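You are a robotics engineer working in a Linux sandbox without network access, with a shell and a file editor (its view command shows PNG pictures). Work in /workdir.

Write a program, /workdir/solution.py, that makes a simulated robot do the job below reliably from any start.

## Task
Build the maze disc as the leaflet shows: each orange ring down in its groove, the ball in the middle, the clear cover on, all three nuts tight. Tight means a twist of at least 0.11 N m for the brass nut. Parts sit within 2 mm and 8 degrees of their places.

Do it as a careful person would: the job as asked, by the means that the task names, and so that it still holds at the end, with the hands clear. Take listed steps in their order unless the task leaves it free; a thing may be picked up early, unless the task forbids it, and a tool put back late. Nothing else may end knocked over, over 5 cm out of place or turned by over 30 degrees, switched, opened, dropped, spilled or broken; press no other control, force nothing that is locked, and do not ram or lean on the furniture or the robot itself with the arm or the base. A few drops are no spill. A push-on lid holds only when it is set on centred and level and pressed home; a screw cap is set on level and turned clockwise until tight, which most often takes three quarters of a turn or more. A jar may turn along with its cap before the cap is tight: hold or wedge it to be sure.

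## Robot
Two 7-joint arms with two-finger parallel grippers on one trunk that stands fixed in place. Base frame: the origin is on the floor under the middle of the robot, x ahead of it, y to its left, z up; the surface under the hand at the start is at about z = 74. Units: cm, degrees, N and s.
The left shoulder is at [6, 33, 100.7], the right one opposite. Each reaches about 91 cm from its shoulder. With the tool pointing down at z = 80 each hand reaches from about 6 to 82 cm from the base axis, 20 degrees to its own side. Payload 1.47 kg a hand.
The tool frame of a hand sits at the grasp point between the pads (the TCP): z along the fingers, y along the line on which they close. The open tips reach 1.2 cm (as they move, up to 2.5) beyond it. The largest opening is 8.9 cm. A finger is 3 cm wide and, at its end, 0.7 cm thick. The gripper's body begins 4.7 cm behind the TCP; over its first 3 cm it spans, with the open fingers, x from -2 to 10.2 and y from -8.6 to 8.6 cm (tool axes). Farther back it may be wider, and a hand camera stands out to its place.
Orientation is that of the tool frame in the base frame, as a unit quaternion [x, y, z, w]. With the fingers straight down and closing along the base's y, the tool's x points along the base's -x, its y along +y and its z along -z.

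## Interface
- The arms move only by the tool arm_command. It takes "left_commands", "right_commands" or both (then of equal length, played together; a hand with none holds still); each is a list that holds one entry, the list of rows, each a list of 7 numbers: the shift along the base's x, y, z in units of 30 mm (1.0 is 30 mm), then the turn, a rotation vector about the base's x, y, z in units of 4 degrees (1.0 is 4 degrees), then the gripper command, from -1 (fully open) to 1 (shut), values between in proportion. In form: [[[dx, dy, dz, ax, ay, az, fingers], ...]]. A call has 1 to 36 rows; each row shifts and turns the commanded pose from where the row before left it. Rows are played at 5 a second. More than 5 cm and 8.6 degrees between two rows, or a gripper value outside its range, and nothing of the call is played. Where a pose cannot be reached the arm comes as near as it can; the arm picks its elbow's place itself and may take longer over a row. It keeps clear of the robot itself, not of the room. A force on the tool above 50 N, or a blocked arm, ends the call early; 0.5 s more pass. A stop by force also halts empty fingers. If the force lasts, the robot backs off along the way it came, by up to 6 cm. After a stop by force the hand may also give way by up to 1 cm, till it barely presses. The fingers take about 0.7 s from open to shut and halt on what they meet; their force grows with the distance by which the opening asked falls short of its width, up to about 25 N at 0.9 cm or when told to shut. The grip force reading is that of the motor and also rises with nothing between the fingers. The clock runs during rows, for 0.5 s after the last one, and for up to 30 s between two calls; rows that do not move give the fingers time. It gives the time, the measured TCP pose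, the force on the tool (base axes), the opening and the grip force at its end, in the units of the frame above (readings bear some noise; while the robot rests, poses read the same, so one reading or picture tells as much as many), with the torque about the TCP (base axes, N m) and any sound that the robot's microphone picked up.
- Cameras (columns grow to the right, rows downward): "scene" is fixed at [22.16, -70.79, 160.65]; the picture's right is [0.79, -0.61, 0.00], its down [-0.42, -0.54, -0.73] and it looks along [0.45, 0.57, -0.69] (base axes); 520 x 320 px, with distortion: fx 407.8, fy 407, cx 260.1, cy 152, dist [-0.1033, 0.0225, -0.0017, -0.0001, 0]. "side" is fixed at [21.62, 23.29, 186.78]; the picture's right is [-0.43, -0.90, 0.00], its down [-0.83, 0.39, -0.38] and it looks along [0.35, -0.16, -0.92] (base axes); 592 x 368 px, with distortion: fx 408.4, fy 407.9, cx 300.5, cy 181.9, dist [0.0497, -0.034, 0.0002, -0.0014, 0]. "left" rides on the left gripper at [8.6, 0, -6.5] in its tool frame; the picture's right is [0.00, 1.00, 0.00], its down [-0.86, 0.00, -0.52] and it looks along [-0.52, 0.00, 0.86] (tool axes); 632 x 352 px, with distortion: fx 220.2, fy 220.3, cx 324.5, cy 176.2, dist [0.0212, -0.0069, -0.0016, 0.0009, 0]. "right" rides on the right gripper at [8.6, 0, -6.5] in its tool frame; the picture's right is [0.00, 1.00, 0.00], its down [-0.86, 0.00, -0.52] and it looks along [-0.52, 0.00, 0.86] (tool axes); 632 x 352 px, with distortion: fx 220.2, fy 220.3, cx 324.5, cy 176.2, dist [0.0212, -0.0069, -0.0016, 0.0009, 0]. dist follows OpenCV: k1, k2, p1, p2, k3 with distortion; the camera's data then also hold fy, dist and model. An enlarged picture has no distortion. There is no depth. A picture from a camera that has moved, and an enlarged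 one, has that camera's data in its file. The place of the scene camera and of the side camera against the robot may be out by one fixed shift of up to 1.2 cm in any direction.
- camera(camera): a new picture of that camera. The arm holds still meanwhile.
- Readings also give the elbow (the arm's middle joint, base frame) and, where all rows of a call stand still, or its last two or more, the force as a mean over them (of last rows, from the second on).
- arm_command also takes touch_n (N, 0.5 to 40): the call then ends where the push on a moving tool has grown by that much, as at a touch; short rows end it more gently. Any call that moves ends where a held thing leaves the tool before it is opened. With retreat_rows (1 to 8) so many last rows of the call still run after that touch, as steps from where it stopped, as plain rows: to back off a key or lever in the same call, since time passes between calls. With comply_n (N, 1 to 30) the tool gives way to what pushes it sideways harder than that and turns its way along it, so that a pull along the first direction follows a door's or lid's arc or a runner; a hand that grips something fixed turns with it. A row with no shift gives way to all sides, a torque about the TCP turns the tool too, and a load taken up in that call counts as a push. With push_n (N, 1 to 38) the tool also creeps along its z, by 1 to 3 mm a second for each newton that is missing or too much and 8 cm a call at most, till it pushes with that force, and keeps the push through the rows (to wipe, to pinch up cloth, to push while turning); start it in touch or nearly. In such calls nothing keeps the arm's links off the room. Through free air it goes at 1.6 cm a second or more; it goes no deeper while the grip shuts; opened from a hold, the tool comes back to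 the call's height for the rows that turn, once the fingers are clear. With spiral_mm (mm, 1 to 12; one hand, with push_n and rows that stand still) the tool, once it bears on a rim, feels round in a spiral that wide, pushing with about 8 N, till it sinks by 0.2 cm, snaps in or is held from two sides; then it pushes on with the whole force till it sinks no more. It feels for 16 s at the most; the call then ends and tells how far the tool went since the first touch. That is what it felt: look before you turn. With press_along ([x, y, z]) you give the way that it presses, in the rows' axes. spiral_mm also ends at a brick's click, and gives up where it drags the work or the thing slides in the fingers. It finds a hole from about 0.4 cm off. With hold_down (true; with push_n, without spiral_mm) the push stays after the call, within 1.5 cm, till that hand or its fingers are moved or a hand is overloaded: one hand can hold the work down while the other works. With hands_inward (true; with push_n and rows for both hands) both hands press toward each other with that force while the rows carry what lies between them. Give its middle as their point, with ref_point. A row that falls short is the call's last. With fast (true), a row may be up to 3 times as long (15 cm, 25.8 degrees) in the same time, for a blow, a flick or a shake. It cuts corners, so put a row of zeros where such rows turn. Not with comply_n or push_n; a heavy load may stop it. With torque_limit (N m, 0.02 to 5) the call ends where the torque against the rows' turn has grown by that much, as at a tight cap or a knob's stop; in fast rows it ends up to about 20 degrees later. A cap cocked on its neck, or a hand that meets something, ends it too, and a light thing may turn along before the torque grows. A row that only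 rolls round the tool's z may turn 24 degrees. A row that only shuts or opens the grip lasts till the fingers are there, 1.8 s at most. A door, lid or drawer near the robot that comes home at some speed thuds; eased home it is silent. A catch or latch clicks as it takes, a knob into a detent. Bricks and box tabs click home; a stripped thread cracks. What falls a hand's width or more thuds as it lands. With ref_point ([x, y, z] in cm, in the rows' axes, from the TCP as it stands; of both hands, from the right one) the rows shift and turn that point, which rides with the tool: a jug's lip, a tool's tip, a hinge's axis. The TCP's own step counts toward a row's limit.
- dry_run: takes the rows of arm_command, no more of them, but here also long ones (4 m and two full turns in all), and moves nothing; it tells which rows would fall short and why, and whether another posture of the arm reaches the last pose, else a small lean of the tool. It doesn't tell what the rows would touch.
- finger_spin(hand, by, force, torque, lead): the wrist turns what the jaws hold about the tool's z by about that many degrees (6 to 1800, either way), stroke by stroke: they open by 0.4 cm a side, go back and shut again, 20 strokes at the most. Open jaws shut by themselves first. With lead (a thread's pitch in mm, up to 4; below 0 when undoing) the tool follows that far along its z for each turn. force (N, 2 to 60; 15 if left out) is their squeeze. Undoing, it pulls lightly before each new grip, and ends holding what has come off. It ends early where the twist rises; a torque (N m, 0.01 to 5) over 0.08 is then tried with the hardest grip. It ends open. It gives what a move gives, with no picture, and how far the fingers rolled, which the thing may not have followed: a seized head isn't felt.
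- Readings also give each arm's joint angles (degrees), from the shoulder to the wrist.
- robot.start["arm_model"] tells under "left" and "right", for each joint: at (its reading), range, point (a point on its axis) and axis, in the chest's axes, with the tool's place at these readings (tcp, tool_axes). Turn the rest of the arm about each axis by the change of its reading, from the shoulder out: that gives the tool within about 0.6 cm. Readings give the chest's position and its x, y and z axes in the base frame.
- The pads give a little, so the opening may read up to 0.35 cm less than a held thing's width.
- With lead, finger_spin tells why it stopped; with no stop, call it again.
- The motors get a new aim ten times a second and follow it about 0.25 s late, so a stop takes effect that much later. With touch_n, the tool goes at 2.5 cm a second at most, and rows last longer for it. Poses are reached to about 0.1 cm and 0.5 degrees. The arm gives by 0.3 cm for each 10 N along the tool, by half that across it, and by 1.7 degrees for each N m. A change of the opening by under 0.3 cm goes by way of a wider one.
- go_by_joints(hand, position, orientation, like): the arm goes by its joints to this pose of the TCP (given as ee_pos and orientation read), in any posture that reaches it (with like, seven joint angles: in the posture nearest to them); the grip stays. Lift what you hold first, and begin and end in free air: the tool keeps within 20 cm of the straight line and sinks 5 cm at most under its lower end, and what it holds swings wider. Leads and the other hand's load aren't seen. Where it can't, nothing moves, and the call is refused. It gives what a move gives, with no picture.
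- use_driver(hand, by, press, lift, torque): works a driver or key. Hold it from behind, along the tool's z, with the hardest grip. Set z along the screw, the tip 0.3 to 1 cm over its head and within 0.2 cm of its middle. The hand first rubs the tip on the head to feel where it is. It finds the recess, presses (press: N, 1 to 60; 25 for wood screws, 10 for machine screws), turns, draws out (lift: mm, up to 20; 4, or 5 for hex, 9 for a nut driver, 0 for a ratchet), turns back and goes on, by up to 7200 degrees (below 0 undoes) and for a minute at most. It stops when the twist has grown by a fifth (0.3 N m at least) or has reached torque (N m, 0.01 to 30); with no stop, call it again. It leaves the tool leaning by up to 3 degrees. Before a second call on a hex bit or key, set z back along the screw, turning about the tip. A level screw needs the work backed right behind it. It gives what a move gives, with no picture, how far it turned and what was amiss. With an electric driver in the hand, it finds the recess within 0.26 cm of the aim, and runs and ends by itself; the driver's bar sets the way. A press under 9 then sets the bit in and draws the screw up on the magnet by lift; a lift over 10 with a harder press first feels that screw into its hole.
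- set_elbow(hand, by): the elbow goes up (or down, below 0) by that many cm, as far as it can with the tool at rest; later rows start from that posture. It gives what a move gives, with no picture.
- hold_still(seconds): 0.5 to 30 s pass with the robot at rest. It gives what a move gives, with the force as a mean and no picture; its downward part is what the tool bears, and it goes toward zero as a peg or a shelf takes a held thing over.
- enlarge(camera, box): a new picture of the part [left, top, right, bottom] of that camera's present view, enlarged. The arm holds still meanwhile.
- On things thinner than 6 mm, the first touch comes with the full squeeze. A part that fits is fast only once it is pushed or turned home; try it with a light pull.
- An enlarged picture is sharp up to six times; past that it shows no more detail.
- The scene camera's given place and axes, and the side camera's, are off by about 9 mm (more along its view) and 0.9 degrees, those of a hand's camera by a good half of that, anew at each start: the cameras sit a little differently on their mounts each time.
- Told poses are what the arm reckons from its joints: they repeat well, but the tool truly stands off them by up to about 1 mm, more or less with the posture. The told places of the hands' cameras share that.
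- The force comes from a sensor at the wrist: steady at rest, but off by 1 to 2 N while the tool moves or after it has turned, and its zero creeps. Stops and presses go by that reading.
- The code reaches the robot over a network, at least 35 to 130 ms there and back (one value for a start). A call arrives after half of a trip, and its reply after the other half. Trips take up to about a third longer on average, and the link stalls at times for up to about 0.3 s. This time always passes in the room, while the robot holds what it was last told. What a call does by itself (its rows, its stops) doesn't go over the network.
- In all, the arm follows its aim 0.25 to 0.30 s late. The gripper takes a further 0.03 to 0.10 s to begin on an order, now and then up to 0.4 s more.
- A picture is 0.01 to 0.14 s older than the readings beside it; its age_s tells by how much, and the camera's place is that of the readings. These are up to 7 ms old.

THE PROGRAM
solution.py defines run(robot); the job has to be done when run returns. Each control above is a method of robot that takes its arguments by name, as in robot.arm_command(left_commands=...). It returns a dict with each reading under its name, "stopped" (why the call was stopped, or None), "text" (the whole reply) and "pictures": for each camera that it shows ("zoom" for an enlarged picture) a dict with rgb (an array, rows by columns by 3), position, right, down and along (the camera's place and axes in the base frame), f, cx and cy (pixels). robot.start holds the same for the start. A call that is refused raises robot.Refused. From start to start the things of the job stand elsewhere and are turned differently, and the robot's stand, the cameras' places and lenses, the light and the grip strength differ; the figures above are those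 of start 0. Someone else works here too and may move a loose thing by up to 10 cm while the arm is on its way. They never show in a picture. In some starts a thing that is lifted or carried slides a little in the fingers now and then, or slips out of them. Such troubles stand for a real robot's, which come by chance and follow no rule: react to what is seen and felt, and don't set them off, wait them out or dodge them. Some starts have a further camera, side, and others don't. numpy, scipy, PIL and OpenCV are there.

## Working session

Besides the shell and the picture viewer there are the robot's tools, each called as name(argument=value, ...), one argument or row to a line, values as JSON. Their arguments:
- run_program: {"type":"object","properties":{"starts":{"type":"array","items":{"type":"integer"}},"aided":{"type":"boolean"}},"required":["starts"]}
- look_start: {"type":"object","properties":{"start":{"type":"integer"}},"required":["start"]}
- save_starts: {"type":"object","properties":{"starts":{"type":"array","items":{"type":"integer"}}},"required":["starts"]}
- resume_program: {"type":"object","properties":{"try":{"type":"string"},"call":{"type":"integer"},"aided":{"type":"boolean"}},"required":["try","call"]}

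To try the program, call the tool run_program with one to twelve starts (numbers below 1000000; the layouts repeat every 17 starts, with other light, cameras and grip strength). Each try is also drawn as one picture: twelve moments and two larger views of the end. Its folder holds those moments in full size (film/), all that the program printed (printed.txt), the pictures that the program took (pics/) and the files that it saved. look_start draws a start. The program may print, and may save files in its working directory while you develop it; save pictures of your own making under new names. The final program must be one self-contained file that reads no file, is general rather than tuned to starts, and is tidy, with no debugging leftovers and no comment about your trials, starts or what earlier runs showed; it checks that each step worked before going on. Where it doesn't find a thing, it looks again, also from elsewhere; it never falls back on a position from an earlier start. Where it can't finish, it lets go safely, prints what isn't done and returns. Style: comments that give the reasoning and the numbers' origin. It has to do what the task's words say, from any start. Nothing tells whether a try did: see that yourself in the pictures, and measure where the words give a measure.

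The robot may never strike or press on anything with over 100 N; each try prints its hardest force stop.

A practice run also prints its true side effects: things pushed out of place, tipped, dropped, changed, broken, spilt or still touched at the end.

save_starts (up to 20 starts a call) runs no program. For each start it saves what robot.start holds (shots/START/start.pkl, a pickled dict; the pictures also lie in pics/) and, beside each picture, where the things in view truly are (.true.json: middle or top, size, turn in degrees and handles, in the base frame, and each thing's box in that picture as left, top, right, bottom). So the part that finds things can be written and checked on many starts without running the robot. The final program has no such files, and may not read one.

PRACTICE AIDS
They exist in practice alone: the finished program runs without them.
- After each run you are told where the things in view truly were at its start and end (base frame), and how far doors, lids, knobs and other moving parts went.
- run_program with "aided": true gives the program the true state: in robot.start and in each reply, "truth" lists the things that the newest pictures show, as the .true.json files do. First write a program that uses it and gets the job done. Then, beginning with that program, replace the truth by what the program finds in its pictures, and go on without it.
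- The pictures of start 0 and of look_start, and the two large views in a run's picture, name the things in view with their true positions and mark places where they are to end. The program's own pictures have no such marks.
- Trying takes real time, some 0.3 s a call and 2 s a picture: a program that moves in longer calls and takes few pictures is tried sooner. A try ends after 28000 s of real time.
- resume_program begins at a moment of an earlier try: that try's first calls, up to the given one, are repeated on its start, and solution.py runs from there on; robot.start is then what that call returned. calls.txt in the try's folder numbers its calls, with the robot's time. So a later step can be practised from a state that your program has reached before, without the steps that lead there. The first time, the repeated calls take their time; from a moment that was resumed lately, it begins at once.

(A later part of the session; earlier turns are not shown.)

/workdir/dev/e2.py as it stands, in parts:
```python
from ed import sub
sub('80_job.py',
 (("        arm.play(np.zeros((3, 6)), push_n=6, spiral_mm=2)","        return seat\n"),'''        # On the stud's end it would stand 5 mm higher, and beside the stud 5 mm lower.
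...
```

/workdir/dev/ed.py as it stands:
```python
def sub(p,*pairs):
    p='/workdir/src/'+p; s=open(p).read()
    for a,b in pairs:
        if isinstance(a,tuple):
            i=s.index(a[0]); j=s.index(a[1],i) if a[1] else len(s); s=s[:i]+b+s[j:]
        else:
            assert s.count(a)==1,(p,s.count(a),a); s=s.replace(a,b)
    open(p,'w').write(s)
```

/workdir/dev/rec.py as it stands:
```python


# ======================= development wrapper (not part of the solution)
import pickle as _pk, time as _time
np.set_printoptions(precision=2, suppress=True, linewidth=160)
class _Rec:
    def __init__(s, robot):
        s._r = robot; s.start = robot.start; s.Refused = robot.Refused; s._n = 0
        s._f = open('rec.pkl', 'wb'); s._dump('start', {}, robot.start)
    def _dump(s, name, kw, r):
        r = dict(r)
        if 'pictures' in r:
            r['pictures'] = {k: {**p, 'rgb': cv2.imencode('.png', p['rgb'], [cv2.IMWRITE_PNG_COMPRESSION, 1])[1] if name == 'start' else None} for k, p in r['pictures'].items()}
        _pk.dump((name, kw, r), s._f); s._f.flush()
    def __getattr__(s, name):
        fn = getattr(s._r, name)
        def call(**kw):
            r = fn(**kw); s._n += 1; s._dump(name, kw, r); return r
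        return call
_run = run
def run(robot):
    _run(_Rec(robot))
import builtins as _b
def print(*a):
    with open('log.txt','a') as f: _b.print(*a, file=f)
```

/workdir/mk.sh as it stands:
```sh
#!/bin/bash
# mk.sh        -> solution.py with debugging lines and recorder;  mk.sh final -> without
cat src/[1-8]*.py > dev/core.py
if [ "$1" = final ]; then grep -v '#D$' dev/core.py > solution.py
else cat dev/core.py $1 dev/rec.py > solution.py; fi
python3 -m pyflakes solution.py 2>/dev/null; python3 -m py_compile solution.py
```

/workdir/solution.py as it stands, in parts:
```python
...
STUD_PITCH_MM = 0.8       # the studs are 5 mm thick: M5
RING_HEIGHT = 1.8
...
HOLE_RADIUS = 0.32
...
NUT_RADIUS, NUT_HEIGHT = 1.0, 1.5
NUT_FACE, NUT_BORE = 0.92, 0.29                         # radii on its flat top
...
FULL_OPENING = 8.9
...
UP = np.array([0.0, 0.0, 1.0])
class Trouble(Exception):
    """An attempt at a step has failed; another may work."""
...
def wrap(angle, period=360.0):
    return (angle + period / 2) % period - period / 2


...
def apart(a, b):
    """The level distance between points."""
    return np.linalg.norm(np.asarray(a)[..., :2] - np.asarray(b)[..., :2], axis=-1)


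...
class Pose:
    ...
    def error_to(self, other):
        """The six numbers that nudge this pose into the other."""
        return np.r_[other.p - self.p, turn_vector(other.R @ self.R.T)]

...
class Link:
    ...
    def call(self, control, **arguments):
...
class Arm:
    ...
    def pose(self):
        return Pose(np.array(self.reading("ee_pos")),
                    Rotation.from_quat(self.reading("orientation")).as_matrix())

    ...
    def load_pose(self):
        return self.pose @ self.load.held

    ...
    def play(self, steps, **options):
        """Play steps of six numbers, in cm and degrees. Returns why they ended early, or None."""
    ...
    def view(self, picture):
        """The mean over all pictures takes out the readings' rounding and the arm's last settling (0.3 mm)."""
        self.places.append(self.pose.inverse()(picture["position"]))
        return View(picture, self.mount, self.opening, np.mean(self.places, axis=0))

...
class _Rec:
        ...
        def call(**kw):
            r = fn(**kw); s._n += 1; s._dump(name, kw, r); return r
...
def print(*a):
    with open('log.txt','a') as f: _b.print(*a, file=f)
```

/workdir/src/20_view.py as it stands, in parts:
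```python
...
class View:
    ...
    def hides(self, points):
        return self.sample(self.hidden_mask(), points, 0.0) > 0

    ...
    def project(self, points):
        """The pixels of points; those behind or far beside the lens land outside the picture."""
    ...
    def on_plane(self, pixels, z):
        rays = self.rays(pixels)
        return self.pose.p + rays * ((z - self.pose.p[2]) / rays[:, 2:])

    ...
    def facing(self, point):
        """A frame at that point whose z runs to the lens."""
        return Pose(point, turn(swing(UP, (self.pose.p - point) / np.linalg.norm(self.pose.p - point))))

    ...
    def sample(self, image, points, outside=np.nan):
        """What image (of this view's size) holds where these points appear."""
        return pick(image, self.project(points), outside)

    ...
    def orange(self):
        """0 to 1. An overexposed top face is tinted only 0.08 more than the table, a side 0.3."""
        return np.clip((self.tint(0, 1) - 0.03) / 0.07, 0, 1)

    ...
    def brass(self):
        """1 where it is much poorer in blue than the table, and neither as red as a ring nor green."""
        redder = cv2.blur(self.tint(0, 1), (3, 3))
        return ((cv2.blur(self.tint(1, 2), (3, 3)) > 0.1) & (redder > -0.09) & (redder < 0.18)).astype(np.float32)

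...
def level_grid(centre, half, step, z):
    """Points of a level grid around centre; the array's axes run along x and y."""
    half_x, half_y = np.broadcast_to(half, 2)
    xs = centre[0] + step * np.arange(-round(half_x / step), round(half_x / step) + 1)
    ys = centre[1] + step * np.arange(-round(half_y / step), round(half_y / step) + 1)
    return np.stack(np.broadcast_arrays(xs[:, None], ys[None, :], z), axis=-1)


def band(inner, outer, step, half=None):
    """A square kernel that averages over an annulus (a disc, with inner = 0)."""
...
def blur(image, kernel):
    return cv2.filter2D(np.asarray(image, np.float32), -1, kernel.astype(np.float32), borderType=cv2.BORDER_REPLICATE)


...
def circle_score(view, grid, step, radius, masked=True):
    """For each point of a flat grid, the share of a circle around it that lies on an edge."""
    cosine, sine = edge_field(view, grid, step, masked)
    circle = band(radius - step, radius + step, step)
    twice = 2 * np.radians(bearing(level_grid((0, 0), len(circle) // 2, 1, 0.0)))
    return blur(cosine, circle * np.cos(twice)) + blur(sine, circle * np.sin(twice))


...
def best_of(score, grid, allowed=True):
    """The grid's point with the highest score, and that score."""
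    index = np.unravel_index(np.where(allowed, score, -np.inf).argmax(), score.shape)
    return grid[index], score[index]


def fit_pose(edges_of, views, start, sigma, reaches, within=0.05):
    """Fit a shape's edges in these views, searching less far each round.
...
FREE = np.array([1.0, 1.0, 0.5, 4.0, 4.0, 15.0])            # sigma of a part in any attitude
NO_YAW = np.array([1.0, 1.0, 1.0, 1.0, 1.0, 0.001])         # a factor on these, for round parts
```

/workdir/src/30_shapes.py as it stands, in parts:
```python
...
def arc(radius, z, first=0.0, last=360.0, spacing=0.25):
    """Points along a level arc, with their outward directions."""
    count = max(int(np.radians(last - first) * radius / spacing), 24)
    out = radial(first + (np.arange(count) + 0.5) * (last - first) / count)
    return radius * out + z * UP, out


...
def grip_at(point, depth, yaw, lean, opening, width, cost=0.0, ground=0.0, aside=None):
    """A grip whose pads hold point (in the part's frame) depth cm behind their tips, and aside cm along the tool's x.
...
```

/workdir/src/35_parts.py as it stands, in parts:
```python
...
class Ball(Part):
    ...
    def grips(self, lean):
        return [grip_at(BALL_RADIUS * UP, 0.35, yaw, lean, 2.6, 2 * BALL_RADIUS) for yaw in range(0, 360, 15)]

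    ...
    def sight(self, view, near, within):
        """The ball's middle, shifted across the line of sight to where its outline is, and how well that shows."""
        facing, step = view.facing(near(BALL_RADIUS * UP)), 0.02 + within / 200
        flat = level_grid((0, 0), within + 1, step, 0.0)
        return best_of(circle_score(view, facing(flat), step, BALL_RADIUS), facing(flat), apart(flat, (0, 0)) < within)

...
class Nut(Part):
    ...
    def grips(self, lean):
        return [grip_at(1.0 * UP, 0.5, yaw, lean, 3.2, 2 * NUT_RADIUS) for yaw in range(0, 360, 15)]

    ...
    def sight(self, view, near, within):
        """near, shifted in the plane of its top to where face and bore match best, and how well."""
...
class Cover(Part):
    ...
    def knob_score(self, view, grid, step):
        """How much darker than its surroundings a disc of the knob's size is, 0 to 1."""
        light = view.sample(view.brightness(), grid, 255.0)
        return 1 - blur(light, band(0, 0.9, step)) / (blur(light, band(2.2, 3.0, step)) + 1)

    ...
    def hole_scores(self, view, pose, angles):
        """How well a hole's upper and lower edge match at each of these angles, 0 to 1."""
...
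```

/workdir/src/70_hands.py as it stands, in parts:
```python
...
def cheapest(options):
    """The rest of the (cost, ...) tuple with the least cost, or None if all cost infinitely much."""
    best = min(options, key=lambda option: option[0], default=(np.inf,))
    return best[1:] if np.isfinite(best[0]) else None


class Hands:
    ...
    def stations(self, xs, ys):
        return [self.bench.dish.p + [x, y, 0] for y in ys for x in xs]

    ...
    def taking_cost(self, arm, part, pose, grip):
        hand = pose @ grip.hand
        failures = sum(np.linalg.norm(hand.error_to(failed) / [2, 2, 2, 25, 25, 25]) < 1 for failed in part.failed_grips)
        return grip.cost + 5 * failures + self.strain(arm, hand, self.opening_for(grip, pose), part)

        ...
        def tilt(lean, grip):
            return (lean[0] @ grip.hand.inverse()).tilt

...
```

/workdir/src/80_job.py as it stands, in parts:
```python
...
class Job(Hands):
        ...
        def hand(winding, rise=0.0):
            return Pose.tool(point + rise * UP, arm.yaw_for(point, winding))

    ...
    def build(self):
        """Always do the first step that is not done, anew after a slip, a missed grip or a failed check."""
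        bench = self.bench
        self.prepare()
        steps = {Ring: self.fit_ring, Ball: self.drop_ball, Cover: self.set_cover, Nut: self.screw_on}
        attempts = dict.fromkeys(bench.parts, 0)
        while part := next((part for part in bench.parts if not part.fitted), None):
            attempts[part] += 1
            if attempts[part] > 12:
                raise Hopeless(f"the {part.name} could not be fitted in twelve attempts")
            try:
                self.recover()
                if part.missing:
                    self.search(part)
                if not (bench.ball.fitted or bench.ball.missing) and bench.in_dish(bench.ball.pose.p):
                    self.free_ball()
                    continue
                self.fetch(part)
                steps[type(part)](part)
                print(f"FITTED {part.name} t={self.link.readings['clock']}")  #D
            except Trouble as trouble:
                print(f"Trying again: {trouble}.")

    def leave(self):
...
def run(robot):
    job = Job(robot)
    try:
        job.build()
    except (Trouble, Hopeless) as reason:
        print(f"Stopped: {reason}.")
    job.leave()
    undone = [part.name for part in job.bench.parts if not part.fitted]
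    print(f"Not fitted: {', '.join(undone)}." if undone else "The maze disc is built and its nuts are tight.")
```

```bash
cd /workdir/dev && cat > /tmp/e.py <<'E'
from ed import sub
sub('80_job.py',
('''            except Trouble as trouble:
                print(f"Trying again: {trouble}.")
''','''            except (Trouble, ValueError) as trouble:      # the latter is a fit to a picture that shows too little
                print(f"Trying again: {trouble}.")
'''),
('''    except (Trouble, Hopeless) as reason:
''','''    except (Trouble, Hopeless, ValueError) as reason:
'''))
E
PYTHONPATH=. python3 /tmp/e.py; cd .. && ./mk.sh final && wc solution.py && grep -n -i -E '#D|debug|trial|start [0-9]|earlier run|open\(|print\(' solution.py; awk 'length>130' solution.py | wc -l; awk '{ if (length>m) m=length } END {print m}' solution.py
```

```text
  2143  14002 111276 solution.py
1956:                print(f"The {ring.name} is not down in its groove.")
2126:                print(f"Trying again: {trouble}.")
2140:        print(f"Stopped: {reason}.")
2143:    print(f"Not fitted: {', '.join(undone)}." if undone else "The maze disc is built and its nuts are tight.")
4
139
```

```bash
cd /workdir && awk 'length>120 {print FILENAME":"FNR": "length": "$0}' src/*.py | grep -v '#D$' | cut -c1-190
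```

```text
src/20_view.py:163: 121:         slope = np.sqrt(sum((ndimage.gaussian_filter(np.log(self.rgb + 20), (0.8, 0.8, 0), order=order) ** 2).sum(axis=2)
src/30_shapes.py:176: 122:             """The fingers thicken behind their tips. Opened by 2 mm, they have to stay clear of a wall of that radius."""
src/30_shapes.py:188: 134:                     grips.append(grip_at((RING_HEIGHT - depth) * UP, depth, angle + 90, lean, min(2 * self.outer + 1.2, FULL_OPENING),
src/30_shapes.py:191: 121:                 spare = min(abs(wrap(angle)) - self.gap / 2, abs(wrap(angle - self.fin))) - np.degrees(2.2 / self.radius)
src/30_shapes.py:254: 134:             shift, overlap = best_of(common / (orange.sum() + blur(seen, shape) - common), flat, apart(flat, (0, 0)) < self.outer + 1)
src/35_parts.py:34: 121:         """How far its brightest small spot outshines what is around: over 100 on polished steel, under 50 on plastic."""
src/35_parts.py:64: 121:     rests = (0, 50, 90, 180)      # its tilt: upright, and after a fall on collar and knurl, on its knurl, or upside down
src/35_parts.py:86: 124:         grips += [grip_at(np.array([ends.mean(), 0.0, 0.75]), 0.5, yaw, 0, 3.2, np.ptp(ends), cost=10) for yaw in (90, 270)]
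src/35_parts.py:91: 122:         points, out = (np.vstack(part) for part in zip(arc(NUT_BORE, NUT_HEIGHT), arc(NUT_FACE, NUT_HEIGHT, spacing=0.1)))
src/35_parts.py:126: 133:         shown = ~((apart(sight, (0, 0)) < radius - 0.05) & (abs(sight[..., 2] - NUT_HEIGHT / 2) < NUT_HEIGHT / 2 - 0.05)).any(axis=1)
src/35_parts.py:134: 128:         allowed = (apart(flat, (0, 0)) < within) & (blur(view.sample(view.brass(), facing(flat), 0.0), band(0, 1, step)) > 0.15)
src/35_parts.py:164: 122:         pose, share = fit_pose(self.edges, [view], self.sight(view, near, 1.0)[0], FREE * NO_YAW, (0.2, 0.12, 0.06, 0.04))
src/35_parts.py:210: 121:         knob, darkness = best_of(self.knob_score(view, grid, 0.1), grid, (apart(grid, near.p) < 2.5) & ~view.hides(grid))
src/35_parts.py:211: 124:         starts = [Pose(view.on_plane(view.project(knob), knob[2] + rise)[0] - 1.1 * UP, near.R) for rise in (0.0, 1.5, 3.0)]
src/35_parts.py:234: 122:         score = sum(circle_score(view, stretch(level_grid((0, 0), half * step, step, z)), step, HOLE_RADIUS, masked=False)
src/35_parts.py:252: 139:             total[np.round(angles * 10).astype(int) % len(turns)] += np.maximum(self.hole_scores(view, view.tool @ held, angles) - 0.15, 0)
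src/60_bench.py:22: 128:         return (light[4:] - light[:-4] > 0.06) & (blue[4:] - blue[:-4] > 0.02) & ~(no_wood[:-4] | no_wood[1:-3] | no_wood[2:-2])
src/70_hands.py:87: 128:             return (abs(places - point)[..., :2] < 20).all(-1) & (abs(places - bench.dish.p)[..., :2] < bench.HALF_AREA).all(-1)
src/70_hands.py:100: 124:             if small and all(apart(pose.p, other.pose.p) > 1.5 for other in (*bench.nuts, bench.ball) if not other.missing):
src/70_hands.py:130: 124:         points = self.stations([-14], (-12, 12, 36)) + self.stations([14], (36, 12, -12, -36)) + self.stations([-14], [-36])
src/70_hands.py:154: 121:         failures = sum(np.linalg.norm(hand.error_to(failed) / [2, 2, 2, 25, 25, 25]) < 1 for failed in part.failed_grips)
src/70_hands.py:221: 130:         # With these windings the hand leans across the arm. Toward the shoulder the wrist would be straight and could not follow.
src/70_hands.py:228: 126:         way = cheapest((self.taking_cost(arm, part, part.pose, grip) + min(tilt(lean, grip) for lean in leans) / 5, arm, grip)
src/70_hands.py:283: 126:             raise Trouble(f"the fingers {'met something on their way to' if blocked else 'did not close on'} the {part.name}")
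src/80_job.py:123: 121:         """Press lightly, and move the load twice round a circle, twisting it to and fro, so that it finds its way in."""
src/80_job.py:126: 127:         why = arm.play(np.diff(path, axis=0, prepend=0, append=0), push_n=5, ref_point=(arm.load_pose.p - arm.pose.p).tolist())
src/80_job.py:213: 121:         """One step toward getting a stray ball out: rings leave, from the middle outward, till the fingers get at it."""
src/80_job.py:262: 123:         """Spin the nut between the builder's fingers, clockwise by that much. Returns why that ended, or an empty text."""
src/80_job.py:264: 123:         reply = self.link.call("finger_spin", hand=arm.side, by=by, lead=STUD_PITCH_MM * float(np.sign(by)), torque=torque)
src/80_job.py:297: 122:         """Return the twist that the nut has taken. There are calls enough for one that has only now caught the thread."""
```

```bash
cd /workdir && cp solution.py /tmp/before.py && cd dev && cat > /tmp/e.py <<'E'
from ed import sub
sub('20_view.py',
('''        slope = np.sqrt(sum((ndimage.gaussian_filter(np.log(self.rgb + 20), (0.8, 0.8, 0), order=order) ** 2).sum(axis=2)
                            for order in ((1, 0, 0), (0, 1, 0))))
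''','''        slope = np.sqrt(sum((ndimage.gaussian_filter(np.log(self.rgb + 20), (0.8, 0.8, 0), order=order) ** 2).sum(2)
                            for order in ((1, 0, 0), (0, 1, 0))))
'''))
sub('30_shapes.py',
('"""The fingers thicken behind their tips. Opened by 2 mm, they have to stay clear of a wall of that radius."""',
 '"""The fingers thicken behind their tips. Opened by 2 mm, they have to clear a wall of that radius."""'),
('''                    grips.append(grip_at((RING_HEIGHT - depth) * UP, depth, angle + 90, lean, min(2 * self.outer + 1.2, FULL_OPENING),
                                         2 * self.outer, 10 / min(off_gap, off_fin), aside=aside))
''','''                    grips.append(grip_at((RING_HEIGHT - depth) * UP, depth, angle + 90, lean,
                                         min(2 * self.outer + 1.2, FULL_OPENING), 2 * self.outer,
                                         10 / min(off_gap, off_fin), aside=aside))
'''),
('''                spare = min(abs(wrap(angle)) - self.gap / 2, abs(wrap(angle - self.fin))) - np.degrees(2.2 / self.radius)
''','''                spare = (min(abs(wrap(angle)) - self.gap / 2, abs(wrap(angle - self.fin)))
                         - np.degrees(2.2 / self.radius))
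'''),
('''            shift, overlap = best_of(common / (orange.sum() + blur(seen, shape) - common), flat, apart(flat, (0, 0)) < self.outer + 1)
''','''            shift, overlap = best_of(common / (orange.sum() + blur(seen, shape) - common), flat,
                                     apart(flat, (0, 0)) < self.outer + 1)
'''))
sub('35_parts.py',
('"""How far its brightest small spot outshines what is around: over 100 on polished steel, under 50 on plastic."""',
 '"""How far its brightest small spot outshines what is around: over 100 on steel, under 50 on plastic."""'),
('''    rests = (0, 50, 90, 180)      # its tilt: upright, and after a fall on collar and knurl, on its knurl, or upside down
''','''    rests = (0, 50, 90, 180)      # its tilt: upright, on collar and knurl, on its knurl alone, or upside down
'''),
('''        grips += [grip_at(np.array([ends.mean(), 0.0, 0.75]), 0.5, yaw, 0, 3.2, np.ptp(ends), cost=10) for yaw in (90, 270)]
''','''        grips += [grip_at(np.array([ends.mean(), 0.0, 0.75]), 0.5, yaw, 0, 3.2, np.ptp(ends), cost=10)
                  for yaw in (90, 270)]
'''),
('''        points, out = (np.vstack(part) for part in zip(arc(NUT_BORE, NUT_HEIGHT), arc(NUT_FACE, NUT_HEIGHT, spacing=0.1)))
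''','''        points, out = (np.vstack(part)
                       for part in zip(arc(NUT_BORE, NUT_HEIGHT), arc(NUT_FACE, NUT_HEIGHT, spacing=0.1)))
'''),
('''        shown = ~((apart(sight, (0, 0)) < radius - 0.05) & (abs(sight[..., 2] - NUT_HEIGHT / 2) < NUT_HEIGHT / 2 - 0.05)).any(axis=1)
''','''        shown = ~((apart(sight, (0, 0)) < radius - 0.05)
                  & (abs(sight[..., 2] - NUT_HEIGHT / 2) < NUT_HEIGHT / 2 - 0.05)).any(axis=1)
'''),
('''        allowed = (apart(flat, (0, 0)) < within) & (blur(view.sample(view.brass(), facing(flat), 0.0), band(0, 1, step)) > 0.15)
''','''        allowed = ((apart(flat, (0, 0)) < within)
                   & (blur(view.sample(view.brass(), facing(flat), 0.0), band(0, 1, step)) > 0.15))
'''),
('''        pose, share = fit_pose(self.edges, [view], self.sight(view, near, 1.0)[0], FREE * NO_YAW, (0.2, 0.12, 0.06, 0.04))
''','''        pose, share = fit_pose(self.edges, [view], self.sight(view, near, 1.0)[0], FREE * NO_YAW,
                               (0.2, 0.12, 0.06, 0.04))
'''),
('''        knob, darkness = best_of(self.knob_score(view, grid, 0.1), grid, (apart(grid, near.p) < 2.5) & ~view.hides(grid))
        starts = [Pose(view.on_plane(view.project(knob), knob[2] + rise)[0] - 1.1 * UP, near.R) for rise in (0.0, 1.5, 3.0)]
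''','''        knob, darkness = best_of(self.knob_score(view, grid, 0.1), grid,
                                 (apart(grid, near.p) < 2.5) & ~view.hides(grid))
        starts = [Pose(view.on_plane(view.project(knob), knob[2] + rise)[0] - 1.1 * UP, near.R)
                  for rise in (0.0, 1.5, 3.0)]
'''),
('''        score = sum(circle_score(view, stretch(level_grid((0, 0), half * step, step, z)), step, HOLE_RADIUS, masked=False)
''','''        score = sum(circle_score(view, stretch(level_grid((0, 0), half * step, step, z)), step, HOLE_RADIUS,
                                 masked=False)
'''),
('''            total[np.round(angles * 10).astype(int) % len(turns)] += np.maximum(self.hole_scores(view, view.tool @ held, angles) - 0.15, 0)
''','''            total[np.round(angles * 10).astype(int) % len(turns)] += np.maximum(
                self.hole_scores(view, view.tool @ held, angles) - 0.15, 0)
'''))
sub('60_bench.py',
('''        return (light[4:] - light[:-4] > 0.06) & (blue[4:] - blue[:-4] > 0.02) & ~(no_wood[:-4] | no_wood[1:-3] | no_wood[2:-2])
''','''        return ((light[4:] - light[:-4] > 0.06) & (blue[4:] - blue[:-4] > 0.02)
                & ~(no_wood[:-4] | no_wood[1:-3] | no_wood[2:-2]))
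'''))
sub('70_hands.py',
('''            return (abs(places - point)[..., :2] < 20).all(-1) & (abs(places - bench.dish.p)[..., :2] < bench.HALF_AREA).all(-1)
''','''            return ((abs(places - point)[..., :2] < 20).all(-1)
                    & (abs(places - bench.dish.p)[..., :2] < bench.HALF_AREA).all(-1))
'''),
('''            if small and all(apart(pose.p, other.pose.p) > 1.5 for other in (*bench.nuts, bench.ball) if not other.missing):
''','''            if small and all(apart(pose.p, other.pose.p) > 1.5
                             for other in (*bench.nuts, bench.ball) if not other.missing):
'''),
('''        points = self.stations([-14], (-12, 12, 36)) + self.stations([14], (36, 12, -12, -36)) + self.stations([-14], [-36])
''','''        points = (self.stations([-14], (-12, 12, 36)) + self.stations([14], (36, 12, -12, -36))
                  + self.stations([-14], [-36]))
'''),
('''        failures = sum(np.linalg.norm(hand.error_to(failed) / [2, 2, 2, 25, 25, 25]) < 1 for failed in part.failed_grips)
''','''        failures = sum(np.linalg.norm(hand.error_to(failed) / [2, 2, 2, 25, 25, 25]) < 1
                       for failed in part.failed_grips)
'''),
('''        # With these windings the hand leans across the arm. Toward the shoulder the wrist would be straight and could not follow.
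''','''        # With these windings the hand leans across the arm. Toward the shoulder the wrist would straighten and lock.
'''),
('''        way = cheapest((self.taking_cost(arm, part, part.pose, grip) + min(tilt(lean, grip) for lean in leans) / 5, arm, grip)
                       for grip''','''        way = cheapest((self.taking_cost(arm, part, part.pose, grip) + min(tilt(lean, grip) for lean in leans) / 5,
                        arm, grip) for grip'''),
('''            raise Trouble(f"the fingers {'met something on their way to' if blocked else 'did not close on'} the {part.name}")
''','''            raise Trouble(f"the fingers {'were stopped short of' if blocked else 'did not close on'} the {part.name}")
'''))
sub('80_job.py',
('"""Press lightly, and move the load twice round a circle, twisting it to and fro, so that it finds its way in."""',
 '"""Press lightly, and move the load twice round a circle, twisting it to and fro, till it finds its way in."""'),
('''        why = arm.play(np.diff(path, axis=0, prepend=0, append=0), push_n=5, ref_point=(arm.load_pose.p - arm.pose.p).tolist())
''','''        why = arm.play(np.diff(path, axis=0, prepend=0, append=0), push_n=5,
                       ref_point=(arm.load_pose.p - arm.pose.p).tolist())
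'''),
('"""One step toward getting a stray ball out: rings leave, from the middle outward, till the fingers get at it."""',
 '"""One step toward getting a stray ball out: rings leave, from the middle outward, till it can be gripped."""'),
('"""Spin the nut between the builder\'s fingers, clockwise by that much. Returns why that ended, or an empty text."""',
 '"""Spin the nut between the builder\'s fingers, clockwise by that much. Returns why that ended early, if so."""'),
('''        reply = self.link.call("finger_spin", hand=arm.side, by=by, lead=STUD_PITCH_MM * float(np.sign(by)), torque=torque)
''','''        reply = self.link.call("finger_spin", hand=arm.side, by=by, lead=STUD_PITCH_MM * float(np.sign(by)),
                               torque=torque)
'''),
('"""Return the twist that the nut has taken. There are calls enough for one that has only now caught the thread."""',
 '"""Return the twist that the nut has taken. The calls suffice for one that only now catches the thread."""'))
E
PYTHONPATH=. python3 /tmp/e.py; cd .. && ./mk.sh final && awk 'length>120' solution.py | wc -l; python3 - <<'E'
import ast,difflib
a,b=(ast.unparse(ast.parse(open(f).read())).splitlines() for f in ('/tmp/before.py','/workdir/solution.py'))
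for l in difflib.unified_diff(a,b,n=0,lineterm=''):
    if l[0]=='+': print(l[:150])
E
```

```text
0
+++ 
+        slope = np.sqrt(sum(((ndimage.gaussian_filter(np.log(self.rgb + 20), (0.8, 0.8, 0), order=order) ** 2).sum(2) for order in ((1, 0, 0), (0, 1,
+            """The fingers thicken behind their tips. Opened by 2 mm, they have to clear a wall of that radius."""
+        """How far its brightest small spot outshines what is around: over 100 on steel, under 50 on plastic."""
+            raise Trouble(f"the fingers {('were stopped short of' if blocked else 'did not close on')} the {part.name}")
+        """Press lightly, and move the load twice round a circle, twisting it to and fro, till it finds its way in."""
+        """One step toward getting a stray ball out: rings leave, from the middle outward, till it can be gripped."""
+        """Spin the nut between the builder's fingers, clockwise by that much. Returns why that ended early, if so."""
+        """Return the twist that the nut has taken. The calls suffice for one that only now catches the thread."""
```

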